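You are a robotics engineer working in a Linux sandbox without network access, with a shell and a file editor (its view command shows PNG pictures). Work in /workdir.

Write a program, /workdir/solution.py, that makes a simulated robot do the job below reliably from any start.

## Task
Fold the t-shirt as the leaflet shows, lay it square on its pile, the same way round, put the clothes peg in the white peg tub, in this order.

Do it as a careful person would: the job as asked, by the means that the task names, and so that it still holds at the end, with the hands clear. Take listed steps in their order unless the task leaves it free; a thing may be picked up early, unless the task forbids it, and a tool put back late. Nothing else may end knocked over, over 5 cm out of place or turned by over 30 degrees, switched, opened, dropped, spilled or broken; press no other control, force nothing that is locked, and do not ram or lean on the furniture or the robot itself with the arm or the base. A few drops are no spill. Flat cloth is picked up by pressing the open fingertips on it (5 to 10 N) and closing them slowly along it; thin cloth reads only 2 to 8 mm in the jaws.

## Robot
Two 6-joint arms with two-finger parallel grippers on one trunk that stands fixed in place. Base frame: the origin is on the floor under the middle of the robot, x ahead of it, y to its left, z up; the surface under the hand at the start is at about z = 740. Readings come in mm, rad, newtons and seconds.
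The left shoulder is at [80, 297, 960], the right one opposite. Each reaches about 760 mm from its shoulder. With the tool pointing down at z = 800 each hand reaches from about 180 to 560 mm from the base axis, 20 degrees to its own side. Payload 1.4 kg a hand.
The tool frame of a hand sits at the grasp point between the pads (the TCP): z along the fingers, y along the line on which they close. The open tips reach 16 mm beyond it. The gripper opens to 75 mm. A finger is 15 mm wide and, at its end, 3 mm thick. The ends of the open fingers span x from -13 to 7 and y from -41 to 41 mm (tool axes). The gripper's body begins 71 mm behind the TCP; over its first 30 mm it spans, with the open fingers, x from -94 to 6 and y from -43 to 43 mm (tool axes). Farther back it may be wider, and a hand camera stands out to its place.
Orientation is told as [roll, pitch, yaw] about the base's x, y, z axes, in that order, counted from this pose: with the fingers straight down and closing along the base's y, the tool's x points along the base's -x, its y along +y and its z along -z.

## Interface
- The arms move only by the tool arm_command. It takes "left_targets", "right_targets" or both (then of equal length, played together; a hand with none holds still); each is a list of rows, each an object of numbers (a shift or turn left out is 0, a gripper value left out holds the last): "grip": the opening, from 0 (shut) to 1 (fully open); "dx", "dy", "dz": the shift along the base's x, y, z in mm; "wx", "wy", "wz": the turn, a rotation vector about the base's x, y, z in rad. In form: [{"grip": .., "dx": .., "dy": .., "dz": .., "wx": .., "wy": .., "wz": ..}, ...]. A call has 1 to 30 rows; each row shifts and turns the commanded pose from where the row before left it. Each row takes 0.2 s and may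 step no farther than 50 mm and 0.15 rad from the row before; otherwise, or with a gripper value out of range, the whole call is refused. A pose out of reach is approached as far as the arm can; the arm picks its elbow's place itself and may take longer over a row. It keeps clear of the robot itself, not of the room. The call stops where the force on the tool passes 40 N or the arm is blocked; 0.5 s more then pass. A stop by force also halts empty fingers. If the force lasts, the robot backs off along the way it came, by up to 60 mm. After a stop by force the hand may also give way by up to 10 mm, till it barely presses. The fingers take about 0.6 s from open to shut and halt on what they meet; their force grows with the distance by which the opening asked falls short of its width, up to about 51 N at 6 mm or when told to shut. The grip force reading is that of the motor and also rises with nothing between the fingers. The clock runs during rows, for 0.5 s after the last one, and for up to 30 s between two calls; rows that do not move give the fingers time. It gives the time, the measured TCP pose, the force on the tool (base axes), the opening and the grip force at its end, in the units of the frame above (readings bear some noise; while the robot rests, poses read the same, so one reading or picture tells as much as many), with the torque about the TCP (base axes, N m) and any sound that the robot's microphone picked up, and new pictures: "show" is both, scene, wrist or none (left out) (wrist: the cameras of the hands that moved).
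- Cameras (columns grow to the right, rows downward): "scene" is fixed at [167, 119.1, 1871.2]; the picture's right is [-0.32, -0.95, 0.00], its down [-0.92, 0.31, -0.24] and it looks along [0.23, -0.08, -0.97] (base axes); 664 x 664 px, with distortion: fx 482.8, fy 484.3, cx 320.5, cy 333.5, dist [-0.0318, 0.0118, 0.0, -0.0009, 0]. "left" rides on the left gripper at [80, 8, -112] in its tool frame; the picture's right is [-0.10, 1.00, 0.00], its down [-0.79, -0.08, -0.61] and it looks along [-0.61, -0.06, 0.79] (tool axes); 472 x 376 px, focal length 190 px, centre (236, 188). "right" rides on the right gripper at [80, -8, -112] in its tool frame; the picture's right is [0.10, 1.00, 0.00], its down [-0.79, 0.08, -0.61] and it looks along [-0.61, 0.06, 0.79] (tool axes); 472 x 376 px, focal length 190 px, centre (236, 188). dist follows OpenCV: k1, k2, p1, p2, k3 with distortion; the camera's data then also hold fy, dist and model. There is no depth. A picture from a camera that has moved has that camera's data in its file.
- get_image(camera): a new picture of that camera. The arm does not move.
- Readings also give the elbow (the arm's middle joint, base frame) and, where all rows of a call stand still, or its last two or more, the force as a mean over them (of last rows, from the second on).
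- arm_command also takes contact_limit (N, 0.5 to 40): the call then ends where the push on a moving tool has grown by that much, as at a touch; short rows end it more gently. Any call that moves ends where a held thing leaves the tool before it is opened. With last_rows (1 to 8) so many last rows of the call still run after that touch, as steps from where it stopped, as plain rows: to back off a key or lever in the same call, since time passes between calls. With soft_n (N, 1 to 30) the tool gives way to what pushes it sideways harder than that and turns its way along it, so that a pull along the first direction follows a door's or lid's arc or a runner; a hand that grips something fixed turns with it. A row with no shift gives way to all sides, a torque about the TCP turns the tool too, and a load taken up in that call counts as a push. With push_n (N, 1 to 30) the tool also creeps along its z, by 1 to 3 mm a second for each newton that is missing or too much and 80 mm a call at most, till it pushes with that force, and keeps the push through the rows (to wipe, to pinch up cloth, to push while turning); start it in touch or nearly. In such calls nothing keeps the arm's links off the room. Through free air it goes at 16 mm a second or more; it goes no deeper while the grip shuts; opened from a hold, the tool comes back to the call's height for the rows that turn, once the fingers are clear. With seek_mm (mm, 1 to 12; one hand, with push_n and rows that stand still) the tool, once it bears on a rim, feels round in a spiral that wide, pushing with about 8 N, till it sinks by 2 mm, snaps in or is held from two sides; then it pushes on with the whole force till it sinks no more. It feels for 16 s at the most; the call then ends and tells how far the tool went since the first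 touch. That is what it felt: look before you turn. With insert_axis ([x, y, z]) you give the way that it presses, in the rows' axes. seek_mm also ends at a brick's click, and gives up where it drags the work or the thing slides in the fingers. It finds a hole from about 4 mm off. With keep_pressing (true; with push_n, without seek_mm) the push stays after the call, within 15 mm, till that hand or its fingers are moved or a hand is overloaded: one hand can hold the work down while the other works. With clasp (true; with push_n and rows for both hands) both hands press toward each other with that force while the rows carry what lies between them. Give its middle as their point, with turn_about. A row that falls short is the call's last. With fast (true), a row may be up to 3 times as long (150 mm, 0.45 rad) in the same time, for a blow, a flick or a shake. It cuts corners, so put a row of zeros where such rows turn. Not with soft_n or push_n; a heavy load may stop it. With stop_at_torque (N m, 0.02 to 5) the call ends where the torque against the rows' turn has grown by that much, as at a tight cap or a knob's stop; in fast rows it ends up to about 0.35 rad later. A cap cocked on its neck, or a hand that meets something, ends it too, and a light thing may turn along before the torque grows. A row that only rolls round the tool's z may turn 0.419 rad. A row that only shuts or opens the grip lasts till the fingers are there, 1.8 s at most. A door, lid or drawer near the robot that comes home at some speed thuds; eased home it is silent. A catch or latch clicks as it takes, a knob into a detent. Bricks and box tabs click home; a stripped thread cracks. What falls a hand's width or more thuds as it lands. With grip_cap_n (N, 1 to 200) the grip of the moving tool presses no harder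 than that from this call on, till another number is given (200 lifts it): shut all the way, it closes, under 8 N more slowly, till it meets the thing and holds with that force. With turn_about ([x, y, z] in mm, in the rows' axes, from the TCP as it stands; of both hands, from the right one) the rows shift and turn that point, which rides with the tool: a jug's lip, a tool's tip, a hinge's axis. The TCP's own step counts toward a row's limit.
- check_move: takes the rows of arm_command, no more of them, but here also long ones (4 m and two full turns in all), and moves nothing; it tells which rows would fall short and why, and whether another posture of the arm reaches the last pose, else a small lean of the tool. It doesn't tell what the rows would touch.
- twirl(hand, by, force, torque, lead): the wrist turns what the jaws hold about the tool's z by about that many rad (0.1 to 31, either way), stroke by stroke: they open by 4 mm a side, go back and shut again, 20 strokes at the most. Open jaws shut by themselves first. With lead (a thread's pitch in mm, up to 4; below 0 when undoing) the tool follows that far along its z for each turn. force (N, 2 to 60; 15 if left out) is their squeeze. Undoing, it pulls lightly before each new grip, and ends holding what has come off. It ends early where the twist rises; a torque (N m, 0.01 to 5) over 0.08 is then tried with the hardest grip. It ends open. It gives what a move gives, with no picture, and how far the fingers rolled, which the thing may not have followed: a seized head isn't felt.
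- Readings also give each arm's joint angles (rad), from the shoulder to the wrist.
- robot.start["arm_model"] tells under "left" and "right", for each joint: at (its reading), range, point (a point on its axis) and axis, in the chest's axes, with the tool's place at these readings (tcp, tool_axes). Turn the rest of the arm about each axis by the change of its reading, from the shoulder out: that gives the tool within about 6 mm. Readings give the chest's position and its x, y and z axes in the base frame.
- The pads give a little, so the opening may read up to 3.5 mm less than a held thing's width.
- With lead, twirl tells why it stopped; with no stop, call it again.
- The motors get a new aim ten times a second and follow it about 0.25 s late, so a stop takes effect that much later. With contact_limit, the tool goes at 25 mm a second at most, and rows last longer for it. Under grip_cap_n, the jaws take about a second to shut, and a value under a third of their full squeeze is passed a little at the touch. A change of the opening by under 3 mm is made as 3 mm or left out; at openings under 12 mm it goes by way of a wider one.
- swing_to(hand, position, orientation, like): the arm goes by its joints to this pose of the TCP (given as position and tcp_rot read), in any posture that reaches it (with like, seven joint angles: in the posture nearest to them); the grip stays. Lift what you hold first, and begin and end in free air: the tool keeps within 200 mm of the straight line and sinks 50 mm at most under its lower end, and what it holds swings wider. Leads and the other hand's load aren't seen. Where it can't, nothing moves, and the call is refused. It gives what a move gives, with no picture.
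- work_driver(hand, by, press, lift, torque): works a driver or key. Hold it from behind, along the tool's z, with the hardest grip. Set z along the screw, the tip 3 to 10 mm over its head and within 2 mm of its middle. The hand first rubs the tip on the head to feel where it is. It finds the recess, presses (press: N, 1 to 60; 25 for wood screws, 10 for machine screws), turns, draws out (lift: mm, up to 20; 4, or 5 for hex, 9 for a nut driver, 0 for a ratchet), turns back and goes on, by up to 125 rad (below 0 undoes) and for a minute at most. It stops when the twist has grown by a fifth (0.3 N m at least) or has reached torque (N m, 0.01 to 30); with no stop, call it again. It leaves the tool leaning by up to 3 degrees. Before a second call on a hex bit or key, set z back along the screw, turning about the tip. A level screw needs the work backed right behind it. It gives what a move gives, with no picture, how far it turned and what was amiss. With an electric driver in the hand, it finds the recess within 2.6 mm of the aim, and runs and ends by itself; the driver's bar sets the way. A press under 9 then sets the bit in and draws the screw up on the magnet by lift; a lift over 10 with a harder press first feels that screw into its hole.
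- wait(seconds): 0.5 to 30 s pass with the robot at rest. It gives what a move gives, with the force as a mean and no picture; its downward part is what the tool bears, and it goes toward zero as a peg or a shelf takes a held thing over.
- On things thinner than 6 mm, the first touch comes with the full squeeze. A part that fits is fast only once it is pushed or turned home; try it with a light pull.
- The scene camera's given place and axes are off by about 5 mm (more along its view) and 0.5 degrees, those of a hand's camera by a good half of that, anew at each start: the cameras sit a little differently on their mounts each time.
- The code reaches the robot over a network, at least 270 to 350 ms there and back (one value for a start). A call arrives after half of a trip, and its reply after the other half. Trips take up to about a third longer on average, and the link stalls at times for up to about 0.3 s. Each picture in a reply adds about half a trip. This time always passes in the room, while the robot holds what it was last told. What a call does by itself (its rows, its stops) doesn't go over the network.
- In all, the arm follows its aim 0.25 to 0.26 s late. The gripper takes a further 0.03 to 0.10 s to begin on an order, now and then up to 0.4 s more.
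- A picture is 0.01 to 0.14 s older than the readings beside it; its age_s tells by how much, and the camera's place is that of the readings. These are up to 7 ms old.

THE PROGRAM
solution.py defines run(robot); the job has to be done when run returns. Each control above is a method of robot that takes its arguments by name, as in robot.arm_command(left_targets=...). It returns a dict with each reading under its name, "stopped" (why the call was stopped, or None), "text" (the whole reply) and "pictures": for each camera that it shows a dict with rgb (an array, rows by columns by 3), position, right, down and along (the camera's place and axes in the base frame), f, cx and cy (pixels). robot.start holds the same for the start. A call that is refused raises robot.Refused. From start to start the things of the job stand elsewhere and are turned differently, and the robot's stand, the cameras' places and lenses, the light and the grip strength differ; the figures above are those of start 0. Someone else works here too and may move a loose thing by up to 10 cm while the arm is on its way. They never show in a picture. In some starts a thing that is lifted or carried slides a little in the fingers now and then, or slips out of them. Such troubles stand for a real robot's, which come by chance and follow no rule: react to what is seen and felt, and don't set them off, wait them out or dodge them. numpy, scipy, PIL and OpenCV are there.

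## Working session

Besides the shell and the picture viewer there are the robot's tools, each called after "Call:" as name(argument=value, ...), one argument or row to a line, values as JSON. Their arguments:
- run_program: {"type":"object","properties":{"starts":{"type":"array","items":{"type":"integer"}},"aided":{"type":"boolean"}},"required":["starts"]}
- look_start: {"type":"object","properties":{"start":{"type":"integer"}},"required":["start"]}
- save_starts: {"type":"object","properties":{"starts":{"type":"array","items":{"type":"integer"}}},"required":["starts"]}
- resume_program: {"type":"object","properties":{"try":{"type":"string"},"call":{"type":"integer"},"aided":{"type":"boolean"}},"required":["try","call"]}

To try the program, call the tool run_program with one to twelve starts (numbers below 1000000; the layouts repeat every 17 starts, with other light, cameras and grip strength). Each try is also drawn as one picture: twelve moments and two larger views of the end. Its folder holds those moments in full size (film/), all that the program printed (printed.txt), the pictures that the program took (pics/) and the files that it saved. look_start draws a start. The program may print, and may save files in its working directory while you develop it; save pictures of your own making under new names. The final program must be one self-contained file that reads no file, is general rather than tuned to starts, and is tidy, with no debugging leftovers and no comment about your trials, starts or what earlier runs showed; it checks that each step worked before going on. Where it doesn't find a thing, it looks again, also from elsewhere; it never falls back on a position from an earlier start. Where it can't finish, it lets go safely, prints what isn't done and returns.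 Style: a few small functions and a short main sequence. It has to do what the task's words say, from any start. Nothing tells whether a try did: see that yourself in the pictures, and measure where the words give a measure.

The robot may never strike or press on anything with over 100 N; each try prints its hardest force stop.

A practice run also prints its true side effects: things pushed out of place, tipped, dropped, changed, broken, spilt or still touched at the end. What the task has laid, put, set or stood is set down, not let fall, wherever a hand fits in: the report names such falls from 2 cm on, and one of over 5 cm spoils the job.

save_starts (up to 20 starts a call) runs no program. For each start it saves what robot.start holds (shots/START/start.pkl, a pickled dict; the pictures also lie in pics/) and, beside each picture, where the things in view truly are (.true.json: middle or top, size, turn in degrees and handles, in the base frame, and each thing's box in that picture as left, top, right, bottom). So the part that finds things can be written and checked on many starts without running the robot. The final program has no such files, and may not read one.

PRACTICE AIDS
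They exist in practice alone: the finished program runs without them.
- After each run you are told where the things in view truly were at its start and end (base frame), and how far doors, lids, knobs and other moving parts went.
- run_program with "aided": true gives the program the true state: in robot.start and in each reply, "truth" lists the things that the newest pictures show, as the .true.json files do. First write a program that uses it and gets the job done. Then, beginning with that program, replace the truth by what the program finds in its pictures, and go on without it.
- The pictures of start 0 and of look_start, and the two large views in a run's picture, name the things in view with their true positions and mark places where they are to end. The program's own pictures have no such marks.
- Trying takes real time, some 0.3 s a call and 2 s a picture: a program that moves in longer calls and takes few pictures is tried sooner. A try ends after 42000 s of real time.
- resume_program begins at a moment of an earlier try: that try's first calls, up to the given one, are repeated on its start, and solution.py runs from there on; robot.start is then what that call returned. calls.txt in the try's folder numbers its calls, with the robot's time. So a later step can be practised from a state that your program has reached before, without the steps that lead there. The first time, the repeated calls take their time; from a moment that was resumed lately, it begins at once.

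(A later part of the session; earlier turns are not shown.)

View /workdir/v/a.png

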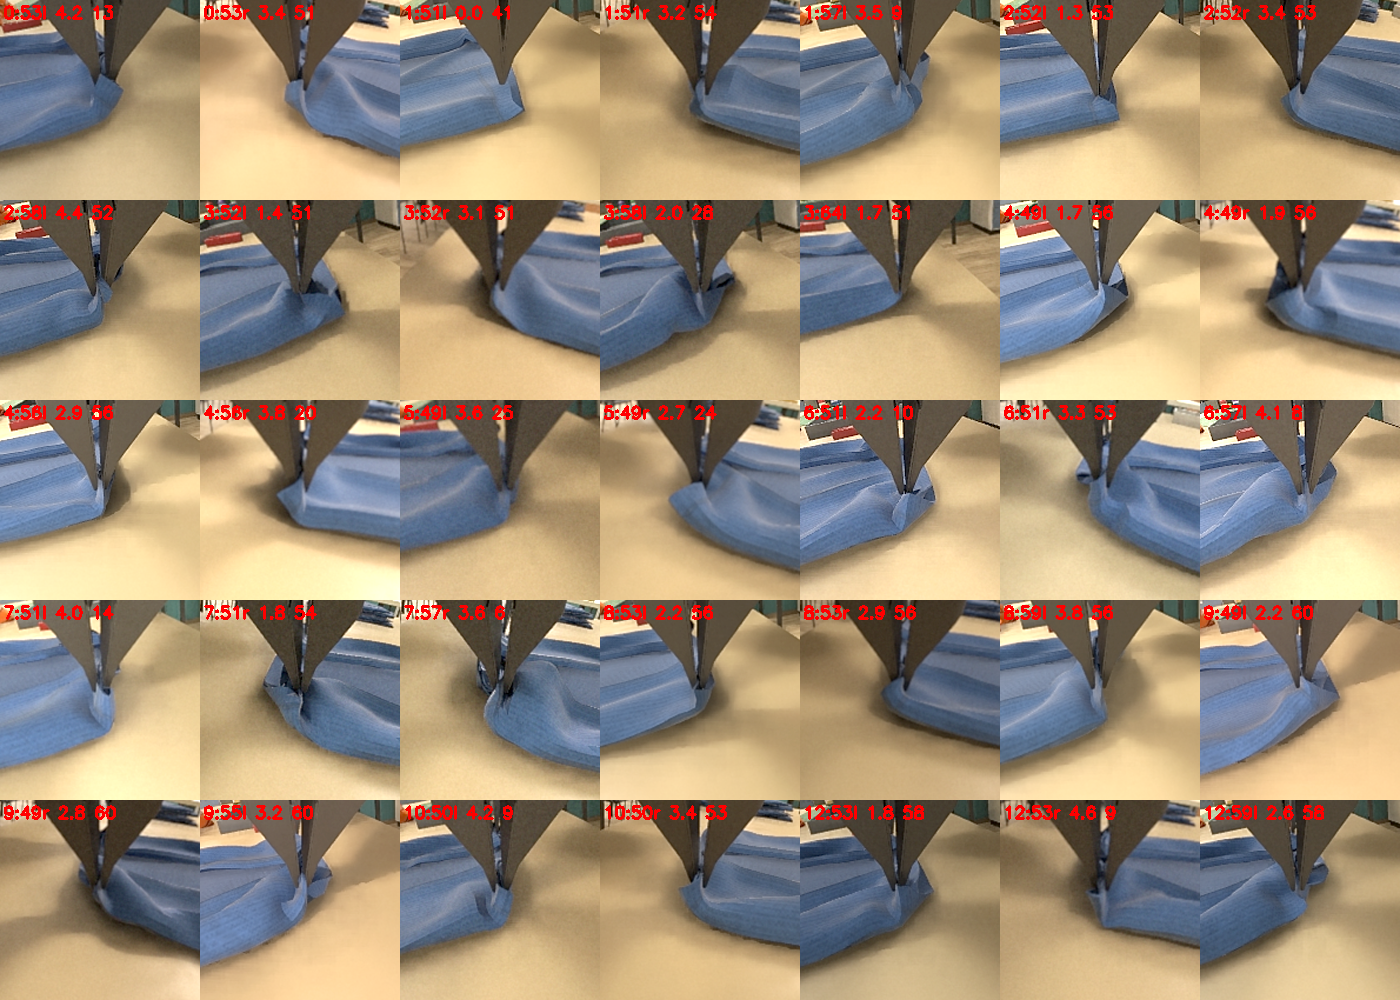

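```bash
cd /workdir; wc -l src/*.py dev/h2.py dev/x5.py; cat src/a_core.py
```

```text
  459 src/a_core.py
  157 src/b_cloth.py
  234 src/c_shirt.py
  118 src/d_peg.py
   38 src/e_main.py
   56 dev/h2.py
   49 dev/x5.py
 1111 total
"""Fold the t-shirt as the leaflet shows, lay it on its pile, put the clothes peg in its tub.

Lengths are in mm, in the base frame.  A place on the flat shirt is (u, v): u from the hem toward
the collar, v from the middle toward the robot's left.
"""
from collections import namedtuple

import cv2
import numpy as np
from scipy.spatial import cKDTree
from scipy.spatial.transform import Rotation

TABLE = 740.0
CLOTH = TABLE + 2
PILE = TABLE + 41
UP = np.array([0.0, 0.0, 1.0])

HALF_SHIRT = np.array([(0, 0), (0, 182), (293, 183), (277, 219), (376, 281), (386, 271), (444, 174),
                       (454, 153), (482, 79), (489, 66), (499, 57), (490, 45), (484, 29), (481, 0)], float)
SHIRT = np.r_[HALF_SHIRT, HALF_SHIRT[-2::-1] * [1, -1]]
SLEEVE = np.r_[HALF_SHIRT[2:6], [(420, 214)]]
NECK = np.r_[[(474, 100)], SHIRT[8:19], [(474, -100)]]
WIDTH = 208.0
PILE_SIZE = np.array([226.0, 203.0])
HANDOVER = (340, 20)
HEM_X, LAND, TRAIL, UNTWIST, SPIN, SPIN_PUSH = 262, 0, (12, 22), 8, -180, 3.0
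INSET, BITE, APART, AHEAD, RAKE, LEAST = 29, 30, 6, -2, 35, 4.0
LEFT_POSE, RIGHT_POSE, RIGHT_LEAN, PULL = (20, 10, 12), (35, 42, 12), -25, (65, 0.1)
TUB_SCORE, PEG_TRIES = 0.52, 8

JOINTS = [0, 1, 3, 4, 5, 6]
# How far each joint trails its order, going backward and going forward.
LAG = np.radians([[-0.4, -1.4, -0.85, -0.8, -0.75, -0.85], [0.4, 1.25, 0.6, 0.75, 0.7, 0.8]])
STIFFNESS = np.array([80.0, 80, 80, 40, 10, 10])           # N m per rad
# Spread of what the readings get wrong: joint angles, arm base, tool, camera mount.
ARM_SPREAD = np.r_[np.radians([0.6, 1, 1.5, 3, 1.5, 2.5]), [12] * 3, [5] * 3, [0.006] * 3]
SCENE_SPREAD = np.r_[[8] * 3, [0.01] * 3]

Goal = namedtuple('Goal', 'tip axes grip push', defaults=(None, None, None, 0.0))


class Trouble(Exception):
    """A step that did not work and could not be put right."""


# ---------------------------------------------------------------- geometry

def turn(vector):
    return Rotation.from_rotvec(vector).as_matrix()


def turn_between(axes, wanted):
    return Rotation.from_matrix(wanted @ axes.T).as_rotvec()


def hand_axes(heading, tilt, lean=0.0):
    """Tool axes for a heading about z, with the fingers tilted toward it and leaned to its left, in degrees."""
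    return Rotation.from_euler('ZXY', [heading, lean, -tilt], degrees=True).as_matrix() * [-1, 1, -1]


def unit(degrees):
    return np.array([np.cos(np.radians(degrees)), np.sin(np.radians(degrees))])


def bearing(vector):
    return np.degrees(np.arctan2(vector[1], vector[0]))


def at(place, height):
    return np.array([place[0], place[1], height], float)


class Frame:
    """A place and a heading on the table."""

    def __init__(self, origin, heading):
        self.origin, self.heading = np.array(origin[:2], float), heading
        self.axes = np.array([unit(heading), unit(heading + 90)])

    def world(self, local):
        return self.origin + np.asarray(local, float) @ self.axes

    def local(self, world):
        return (np.asarray(world, float)[..., :2] - self.origin) @ self.axes.T


# ---------------------------------------------------------------- arms

class Arm:
    """Kinematics of one arm, with its reading errors and joint friction made up for."""

    def __init__(self, name, start):
        model, chest = start['arm_model'][name], np.array(start['chest position'])
        self.name, self.side = name, 1 if name == 'left' else -1
        self.zero = np.array(model['at'])[JOINTS]
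        self.low, self.high = np.array(model['range'])[JOINTS].T + [[0.07], [-0.07]]
        self.low[[2, 4]], self.high[[2, 4]] = (0.5, 0.35), (2.9, 2.8)
        self.points = np.array(model['point'])[JOINTS] + chest
        self.hinges = np.array(model['axis'])[JOINTS]
        self.hinges /= np.linalg.norm(self.hinges, axis=1)[:, None]
        self.tcp = np.array(model['tcp']) + chest
        self.tool = Rotation.from_matrix(np.array(model['tool_axes']).T).as_matrix()
        self.base = self.points[0, :2]
        self.error = np.zeros(len(ARM_SPREAD))
        self.grip = 1.0
        self.read(start)
        self.restart(False)

    def chain(self, q):
        """The TCP and tool axes as they would be read, and each joint's point and axis."""
        axes, shift, points, hinges = np.eye(3), np.zeros(3), [], []
        for point, hinge, step in zip(self.points, self.hinges, turn(self.hinges * (q - self.zero)[:, None])):
            points.append(axes @ point + shift)
            hinges.append(axes @ hinge)
            shift, axes = shift + axes @ (point - step @ point), axes @ step
        return axes @ self.tcp + shift, axes @ self.tool, np.array(points), np.array(hinges)

    def true_pose(self, q):
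        """Where the lowest point between the fingertips truly is, the tool axes, and their Jacobian."""
        tcp, axes, points, hinges = self.chain(q + self.error[:6])
        tip = tcp + axes @ (self.error[9:12] + [-3 - 7 * np.tanh(6 * axes[2, 0]), 0, 16])
        return tip + self.error[6:9], axes, np.r_[np.cross(hinges, tip - points).T, hinges.T]

    def solve(self, tip, axes, q):
        """Joint angles near q for a true pose, and by how much they miss it."""
        weight = np.array([1, 1, 1, 25, 25, 25.0])
        for _ in range(25):
            now, now_axes, jacobian = self.true_pose(q)
            miss, jacobian = weight * np.r_[tip - now, turn_between(now_axes, axes)], weight[:, None] * jacobian
            for _ in range(3):
                step = np.linalg.solve(jacobian.T @ jacobian + 30 * np.eye(6), jacobian.T @ miss)
                jacobian[:, ((q <= self.low) & (step < 0)) | ((q >= self.high) & (step > 0))] = 0
            if np.abs(step).max() < 3e-4:
                break
            q = np.clip(q + step / max(1, np.abs(step).max() / 0.4), self.low, self.high)
        return q, np.linalg.norm(miss)

    def posture(self, tip, axes):
        """Joint angles for a true pose, wherever the arm is now, and by how much they miss it."""
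        q = np.array([-self.side * np.radians(bearing(tip[:2] - self.base)), 0.8, 1.3, 0.9, 1.57, 0])
        q, _ = self.solve(tip, hand_axes(bearing(tip[:2] - self.base), 20), q)
        first = self.true_pose(q)[1]
        q, _ = self.solve(tip, Rotation.align_vectors([axes[:, 2]], [first[:, 2]])[0].as_matrix() @ first, q)
        return self.solve(tip, axes, q)

    def reaches(self, tip, axes, bend=0.8):
        """Whether the arm takes that pose with its elbow still well bent."""
        q, miss = self.posture(tip, axes)
        return miss < 0.25 and q[2] > bend

    def tilt_for(self, tips, heading, least=0, most=45):
        """The smallest tilt with which the arm reaches all these places."""
        return next((tilt for tilt in np.arange(least, most, 4)
                     if all(self.reaches(tip, hand_axes(heading, tilt)) for tip in tips)), most)

    def read(self, reply):
        self.q = np.array(reply[self.name + '_joint angles'])[JOINTS]
        self.width = reply[self.name + '_gripper_width']
        self.squeeze = reply[self.name + '_gripper_force']
        self.tip, self.axes, _ = self.true_pose(self.q)

    def holds(self, least):
        """Whether the jaws press on something at least that thick."""
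        return self.width > least and self.squeeze > 3.5

    def lead(self):
        return self.lag.mean(0) + self.slack * (self.lag[1] - self.lag[0]) / 2

    def restart(self, leading):
        """Go on from the measured pose, which the order either leads as usual or has been set to."""
        self.lag, self.slack = LAG, self.slack if leading else np.zeros(6)
        self.order, self.aim = self.q + leading * self.lead(), self.q
        self.goal = Goal(self.tip, self.axes, self.grip)

    def next_order(self, goal):
        """The joint order that brings the tool to the goal and presses it down with the goal's push."""
        q, _ = self.solve(goal.tip, goal.axes, self.aim)
        if goal.push:
            q = q - self.true_pose(q)[2][2] * goal.push / 1000 / STIFFNESS
        self.slack = np.clip(self.slack + (q - self.aim) / 0.003, -1, 1)
        self.aim, self.goal = q, goal
        return q + self.lead()

    def learn(self):
        """At rest in free air, what is left between aim and reading goes into the next order."""
        left, edge = self.aim - self.q, np.abs(self.slack) > 0.99
        share = np.where(np.array([[-1], [1]]) * self.slack > 0, 1.0, 0.5)
        self.lag = np.clip(self.lag + edge * share * left, LAG - 0.03, LAG + 0.03)
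        self.lag[1] = np.maximum(self.lag[1], self.lag[0] + 0.004)
        self.slack = np.clip(2 * (self.order - self.q - self.lag.mean(0)) / (self.lag[1] - self.lag[0]), -1, 1)
        self.aim = self.q

    def fits_rows(self, orders):
        poses = [self.chain(q)[:2] for q in orders]
        return all(np.linalg.norm(b[0] - a[0]) < 49 and np.linalg.norm(turn_between(a[1], b[1])) < 0.148
                   for a, b in zip(poses, poses[1:]))

    def miss(self):
        return np.linalg.norm(self.tip - self.goal.tip)


def between(first, last, share):
    """The goal part of the way between two goals."""
    return Goal(first.tip + share * (last.tip - first.tip), turn(share * turn_between(first.axes, last.axes)) @ first.axes,
                first.grip + share * (last.grip - first.grip), first.push + share * (last.push - first.push))


def filled(goal, before):
    return Goal(*(old if new is None else new for new, old in zip(goal, before)))


class Body:
    """Both arms and the cameras."""

    def __init__(self, robot):
        self.robot = robot
        self.left, self.right = self.arms = Arm('left', robot.start), Arm('right', robot.start)
        self.scene_error = np.zeros(6)
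        self.reply = robot.start

    def plan(self, ways, step):
        """Joint orders and grips for each arm, in steps that one row can take."""
        orders = {arm: [(arm.order, arm.grip)] for arm in ways}
        for goals in zip(*ways.values()):
            legs = {arm: (arm.goal, filled(goal, arm.goal)) for arm, goal in zip(ways, goals)}
            count = max(max(np.linalg.norm(b.tip - a.tip), 320 * np.linalg.norm(turn_between(a.axes, b.axes)))
                        for a, b in legs.values()) / step
            for share in np.linspace(0, 1, max(1, int(np.ceil(count))) + 1)[1:]:
                ends = {arm: arm.next_order(between(*leg, share)) for arm, leg in legs.items()}
                parts = next(parts for parts in range(1, 200) if all(
                    arm.fits_rows(np.linspace(orders[arm][-1][0], end, parts + 1)) for arm, end in ends.items()))
                for arm, end in ends.items():
                    orders[arm] += [(q, arm.goal.grip) for q in np.linspace(orders[arm][-1][0], end, parts + 1)[1:]]
        return orders

    def move(self, ways, step=36.0, show='none', settle=False, **options):
        """Lead the arms through their goals together; tells whether they went all the way."""
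        orders = self.plan({arm: way + [Goal()] * 2 * settle for arm, way in ways.items()}, step)
        total = len(next(iter(orders.values()))) - 1
        for first in range(0, total, 30):
            rows = {arm.name + '_targets': rows_for(arm, orders[arm][first:first + 31]) for arm in ways}
            self.reply = self.robot.arm_command(**rows, show=show if first + 30 >= total else 'none', **options)
            for arm in self.arms:
                arm.read(self.reply)
            for arm in ways:
                arm.order, arm.grip = orders[arm][min(first + 30, total)]
            if self.reply['stopped'] or 'out of reach' in self.reply['text']:
                for arm in ways:
                    arm.restart(not self.reply['stopped'])
                return False
        for arm in ways if settle else ():
            arm.learn()
        return True

    def travel(self, goals, clear=TABLE + 130, **options):
        """Lift the hands clear of the table, then swing them to their goals by the joints."""
        lifted = {arm: at(arm.goal.tip, max(arm.goal.tip[2], clear)) for arm in goals}
        ends = {arm: np.array([arm.solve(lifted[arm], arm.goal.axes, arm.aim)[0], arm.posture(goal.tip, goal.axes)[0]])
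                for arm, goal in goals.items()}
        count = 1 + int(max(np.abs(last - first).max() for first, last in ends.values()) / 0.5)
        ways = {}
        for arm, goal in goals.items():
            poses = [arm.true_pose(q) for q in np.linspace(*ends[arm], count + 1)[1:-1]]
            ways[arm] = [Goal(lifted[arm])] + [Goal(at(tip, max(tip[2], clear)), axes) for tip, axes, _ in poses] + [goal]
        return self.move(ways, step=44, **options)

    def nearer(self, place):
        return self.left if place[1] > -20 else self.right

    def views(self):
        """The newest pictures."""
        arms = {arm.name: arm for arm in self.arms}
        return [View(self, picture, arms.get(name)) for name, picture in self.reply['pictures'].items()]


def rows_for(arm, orders):
    poses = [arm.chain(q)[:2] for q, _ in orders]
    names = 'dx', 'dy', 'dz', 'wx', 'wy', 'wz', 'grip'
    return [dict(zip(names, map(float, [*(b[0] - a[0]), *turn_between(a[1], b[1]), np.clip(grip, 0, 1)])))
            for a, b, (_, grip) in zip(poses, poses[1:], orders[1:])]


# ---------------------------------------------------------------- pictures

class View:
    """One picture, with the place of its camera corrected by the present calibration."""

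    def __init__(self, body, picture, arm):
        self.body, self.arm, self.q = body, arm, None if arm is None else arm.q
        self.rgb = cv2.GaussianBlur(np.asarray(picture['rgb'], np.float32), (0, 0), 0.7)
        self.lens = np.array([[picture['f'], 0, picture['cx']], [0, picture.get('fy', picture['f']), picture['cy']], [0, 0, 1.0]])
        self.distortion = np.array(picture.get('dist', np.zeros(5)), float)
        self.told = np.array(picture['position'], float), np.array([picture[k] for k in ('right', 'down', 'along')], float).T
        self.locate()

    def locate(self):
        """Set the camera's place and axes, and how they would move with each calibration value."""
        place, axes = self.told
        if self.arm is None:
            error = self.body.scene_error
            self.place, self.axes, self.moves = place + error[:3], turn(error[3:]) @ axes, np.eye(6)
            return
        error = self.arm.error
        told_tcp, told_tool = self.arm.chain(self.q)[:2]
        tcp, tool, points, hinges = self.arm.chain(self.q + error[:6])
        place = tcp + tool @ (error[9:12] + told_tool.T @ (place - told_tcp))
        self.place, self.axes = place + error[6:9], tool @ turn(error[12:]) @ told_tool.T @ axes
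        none = np.zeros((3, 3))
        self.moves = np.block([[np.cross(hinges, place - points).T, np.eye(3), tool, none], [hinges.T, none, none, tool]])

    def rays(self, pixels):
        flat = cv2.undistortPoints(np.asarray(pixels, float).reshape(-1, 1, 2), self.lens, self.distortion).reshape(-1, 2)
        return np.c_[flat, np.ones(len(flat))] @ self.axes.T

    def ground(self, pixels, height):
        """Where the pixels lie if they are at that height."""
        rays = self.rays(pixels)
        return (self.place + rays * ((height - self.place[2]) / np.minimum(rays[:, 2:], -0.05)))[:, :2]

    def pixels(self, places):
        x, y, z = np.moveaxis((places - self.place) @ self.axes, -1, 0)
        x, y = x / np.maximum(z, 1e-3), y / np.maximum(z, 1e-3)
        k1, k2, p1, p2, k3 = self.distortion
        r2 = np.minimum(x * x + y * y, 4)
        swell = 1 + r2 * (k1 + r2 * (k2 + r2 * k3))
        x, y = x * swell + 2 * p1 * x * y + p2 * (r2 + 2 * x * x), y * swell + p1 * (r2 + 2 * y * y) + 2 * p2 * x * y
        found = np.stack([self.lens[0, 0] * x + self.lens[0, 2], self.lens[1, 1] * y + self.lens[1, 2]], -1)
        return np.where((z > 1)[..., None], np.clip(found, -99, 9999), -99)

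    def sample(self, image, places):
        """An image of this camera, read at a grid of places."""
        return cv2.remap(image.astype(np.float32), self.pixels(places).astype(np.float32), None, cv2.INTER_LINEAR)

    def blue(self):
        red, _, blue = np.moveaxis(self.rgb, -1, 0)
        return blue > 1.25 * red + 8

    def wood(self):
        red, green, blue = np.moveaxis(self.rgb, -1, 0)
        return (red > 1.2 * blue) & (green > 1.05 * blue) & (red > 58) & (green > 0.68 * red)

    def red(self):
        red, green, blue = np.moveaxis(self.rgb, -1, 0)
        return (red > 1.9 * green + 10) & (green < 1.45 * blue + 8)

    def cloth_votes(self):
        """1 for pixels of blue cloth, -1 for those of the table."""
        return 1.0 * self.blue() - self.wood()

    def white(self):
        """Pixels that are clearly paler than the table, whatever the cast of the light."""
        paleness = np.log((self.rgb[..., 2] + 5) / (self.rgb[..., 0] + 5))
        return (paleness > np.percentile(np.r_[paleness[self.wood()], 0], 18) + 0.17) & ~self.blue()

    def white_votes(self):
        """1 for plain white pixels, less near print, -1 for those of the table or of blue cloth, 0 for dark or red ones."""
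        light, near = self.rgb.sum(-1), np.ones((7, 7), np.uint8)
        inked = cv2.dilate(np.uint8(light < 0.68 * cv2.morphologyEx(light, cv2.MORPH_CLOSE, near)), near)
        peg = cv2.dilate(np.uint8(self.red()), np.ones((11, 11), np.uint8))
        return np.where(self.white(), 1 - 1.5 * inked, -1) * (1 - peg) * (light > 0.42 * np.median(np.r_[light[self.wood()], 0]))

    def outline(self):
        """Pixels where blue cloth borders on the table, and for each a pixel just beyond the border."""
        warmth, near = self.rgb[..., 0] - self.rgb[..., 2], np.ones((5, 5), np.uint8)
        level = warmth - (cv2.dilate(warmth, near) + cv2.erode(warmth, near)) / 2
        table = cv2.dilate(np.uint8(self.wood() & ~self.white()), np.ones((7, 7), np.uint8))
        border = (cv2.dilate(np.uint8(self.blue()), near) & table) > 0
        border[:3] = border[-3:] = border[:, :3] = border[:, -3:] = False
        found = []
        for step in (1, 0), (0, 1):
            beside = np.roll(level, (-step[1], -step[0]), (0, 1))
            rows, columns = np.nonzero(border & (level * beside < 0))
            share = level[rows, columns] / (level - beside)[rows, columns]
            found.append(np.c_[columns, rows] + share[:, None] * step)
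        found = np.vstack(found)
        slopes = np.stack(np.gradient(cv2.GaussianBlur(warmth, (0, 0), 1.2))[::-1], -1)[tuple(found.round().astype(int).T[::-1])]
        return found, found + slopes / (np.linalg.norm(slopes, axis=1, keepdims=True) + 1e-6)

    def on_ground(self, pixels, beyond, height):
        """Outline pixels as places at that height, with their outward normals."""
        places = self.ground(pixels, height)
        along = self.ground(pixels + (beyond - pixels) @ [[0, 1], [-1, 0]], height) - places
        normals = along @ [[0, 1], [-1, 0]]
        return places, normals / (np.linalg.norm(normals, axis=1, keepdims=True) + 1e-9)


def grid(xs, ys, height):
    return np.stack(np.meshgrid(xs, ys, [float(height)], indexing='ij'), -1)[:, :, 0]


def border_points(polygon):
    """Points every mm along a polygon that runs clockwise, with their outward normals."""
    points, normals = [], []
    for a, b in zip(polygon, polygon[1:]):
        count = int(np.linalg.norm(b - a))
        points.append(np.linspace(a, b, count, endpoint=False))
        normals.append(np.tile(unit(bearing(b - a) + 90), (count, 1)))
    return np.vstack(points), np.vstack(normals)


def box(length, width):
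    return np.array([(-1, -1), (-1, 1), (1, 1), (1, -1)]) * [length / 2, width / 2]


def spot(views, votes, polygon, headings, xs, ys, heights=(CLOTH,), cell=5.0):
    """The frame in which a shape has most votes within it and fewest around it, and its score from -1 to 1."""
    reach = cell * int(np.abs(polygon).max() * 1.3 / cell + 4)
    xs, ys = np.arange(xs[0] - reach, xs[1] + reach, cell), np.arange(ys[0] - reach, ys[1] + reach, cell)
    maps = [np.min([view.sample(votes(view), grid(xs, ys, height)) for height in heights], axis=0) for view in views]
    tally = sum(maps) / np.maximum(sum(np.abs(one) for one in maps), 1)
    best = []
    for heading in headings:
        shape = np.zeros((int(2 * reach / cell) + 1,) * 2, np.uint8)
        cv2.fillPoly(shape, [(Frame((reach, reach), heading).world(polygon)[:, ::-1] / cell).round().astype(np.int32)], 1)
        ring = cv2.dilate(shape, np.ones((int(30 / cell) | 1,) * 2, np.uint8)) - shape
        score = cv2.matchTemplate(tally, np.float32(0.65 * shape / shape.sum() - 0.35 * ring / ring.sum()), cv2.TM_CCORR)
        row, column = np.unravel_index(score.argmax(), score.shape)
        best.append((score.max(), xs[row] + reach, ys[column] + reach, heading))
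    score, x, y, heading = max(best)
    return Frame((x, y), heading), score


def calibrate(body, views, shirt, reaches):
    """Fit the arms' and cameras' errors and the shirt's place, so that all pictures show its outline there."""
    points, normals = border_points(SHIRT)
    outlines = [[part[::max(1, len(part) // 600)] for part in view.outline()] for view in views]
    slots = {body.left: slice(3, 18), body.right: slice(18, 33), None: slice(33, 39)}
    spread = np.r_[100, 100, 0.2, ARM_SPREAD, ARM_SPREAD, SCENE_SPREAD]
    for reach in reaches:
        tree = cKDTree(np.c_[points, 3 * reach * normals])
        values = np.r_[0, 0, 0, body.left.error, body.right.error, body.scene_error]
        matrix, vector, matched = np.diag(spread ** -2), -values / spread ** 2, []
        for view, (pixels, beyond) in zip(views, outlines):
            view.locate()
            if not len(pixels):
                matched.append(0)
                continue
            places, facing = view.on_ground(pixels, beyond, CLOTH)
            far, nearest = tree.query(np.c_[shirt.local(places), 3 * reach * facing @ shirt.axes.T])
            normal, lever = normals[nearest] @ shirt.axes, points[nearest] @ shirt.axes
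            sight = np.c_[places, np.full(len(places), CLOTH)] - view.place
            pull = np.c_[normal, -(normal * sight[:, :2]).sum(1) / sight[:, 2]]
            rows = np.zeros((len(places), len(values)))
            rows[:, :3] = -np.c_[normal, lever[:, 0] * normal[:, 1] - lever[:, 1] * normal[:, 0]]
            rows[:, slots[view.arm]] = np.c_[pull, np.cross(sight, pull)] @ view.moves
            blur = np.linalg.norm(sight, axis=1) * np.linalg.norm(pull, axis=1) / view.lens[0, 0]
            weight = (1 + (far / reach) ** 2) ** -2 / (4 * blur ** 2 + reach ** 2)
            matrix += rows.T @ (rows * weight[:, None])
            vector -= rows.T @ (weight * ((places - shirt.origin - lever) * normal).sum(1))
            matched.append(int((far < 4).sum()))
        values += np.linalg.solve(matrix, vector)
        shirt = Frame(shirt.origin + values[:2], shirt.heading + np.degrees(values[2]))
        body.left.error, body.right.error, body.scene_error = (values[slot] for slot in slots.values())
    for view in views:
        view.locate()
    for arm in body.arms:
        arm.tip, arm.axes, _ = arm.true_pose(arm.q)
        arm.goal = Goal(arm.tip, arm.axes, arm.grip)
    return shirt, matched
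```

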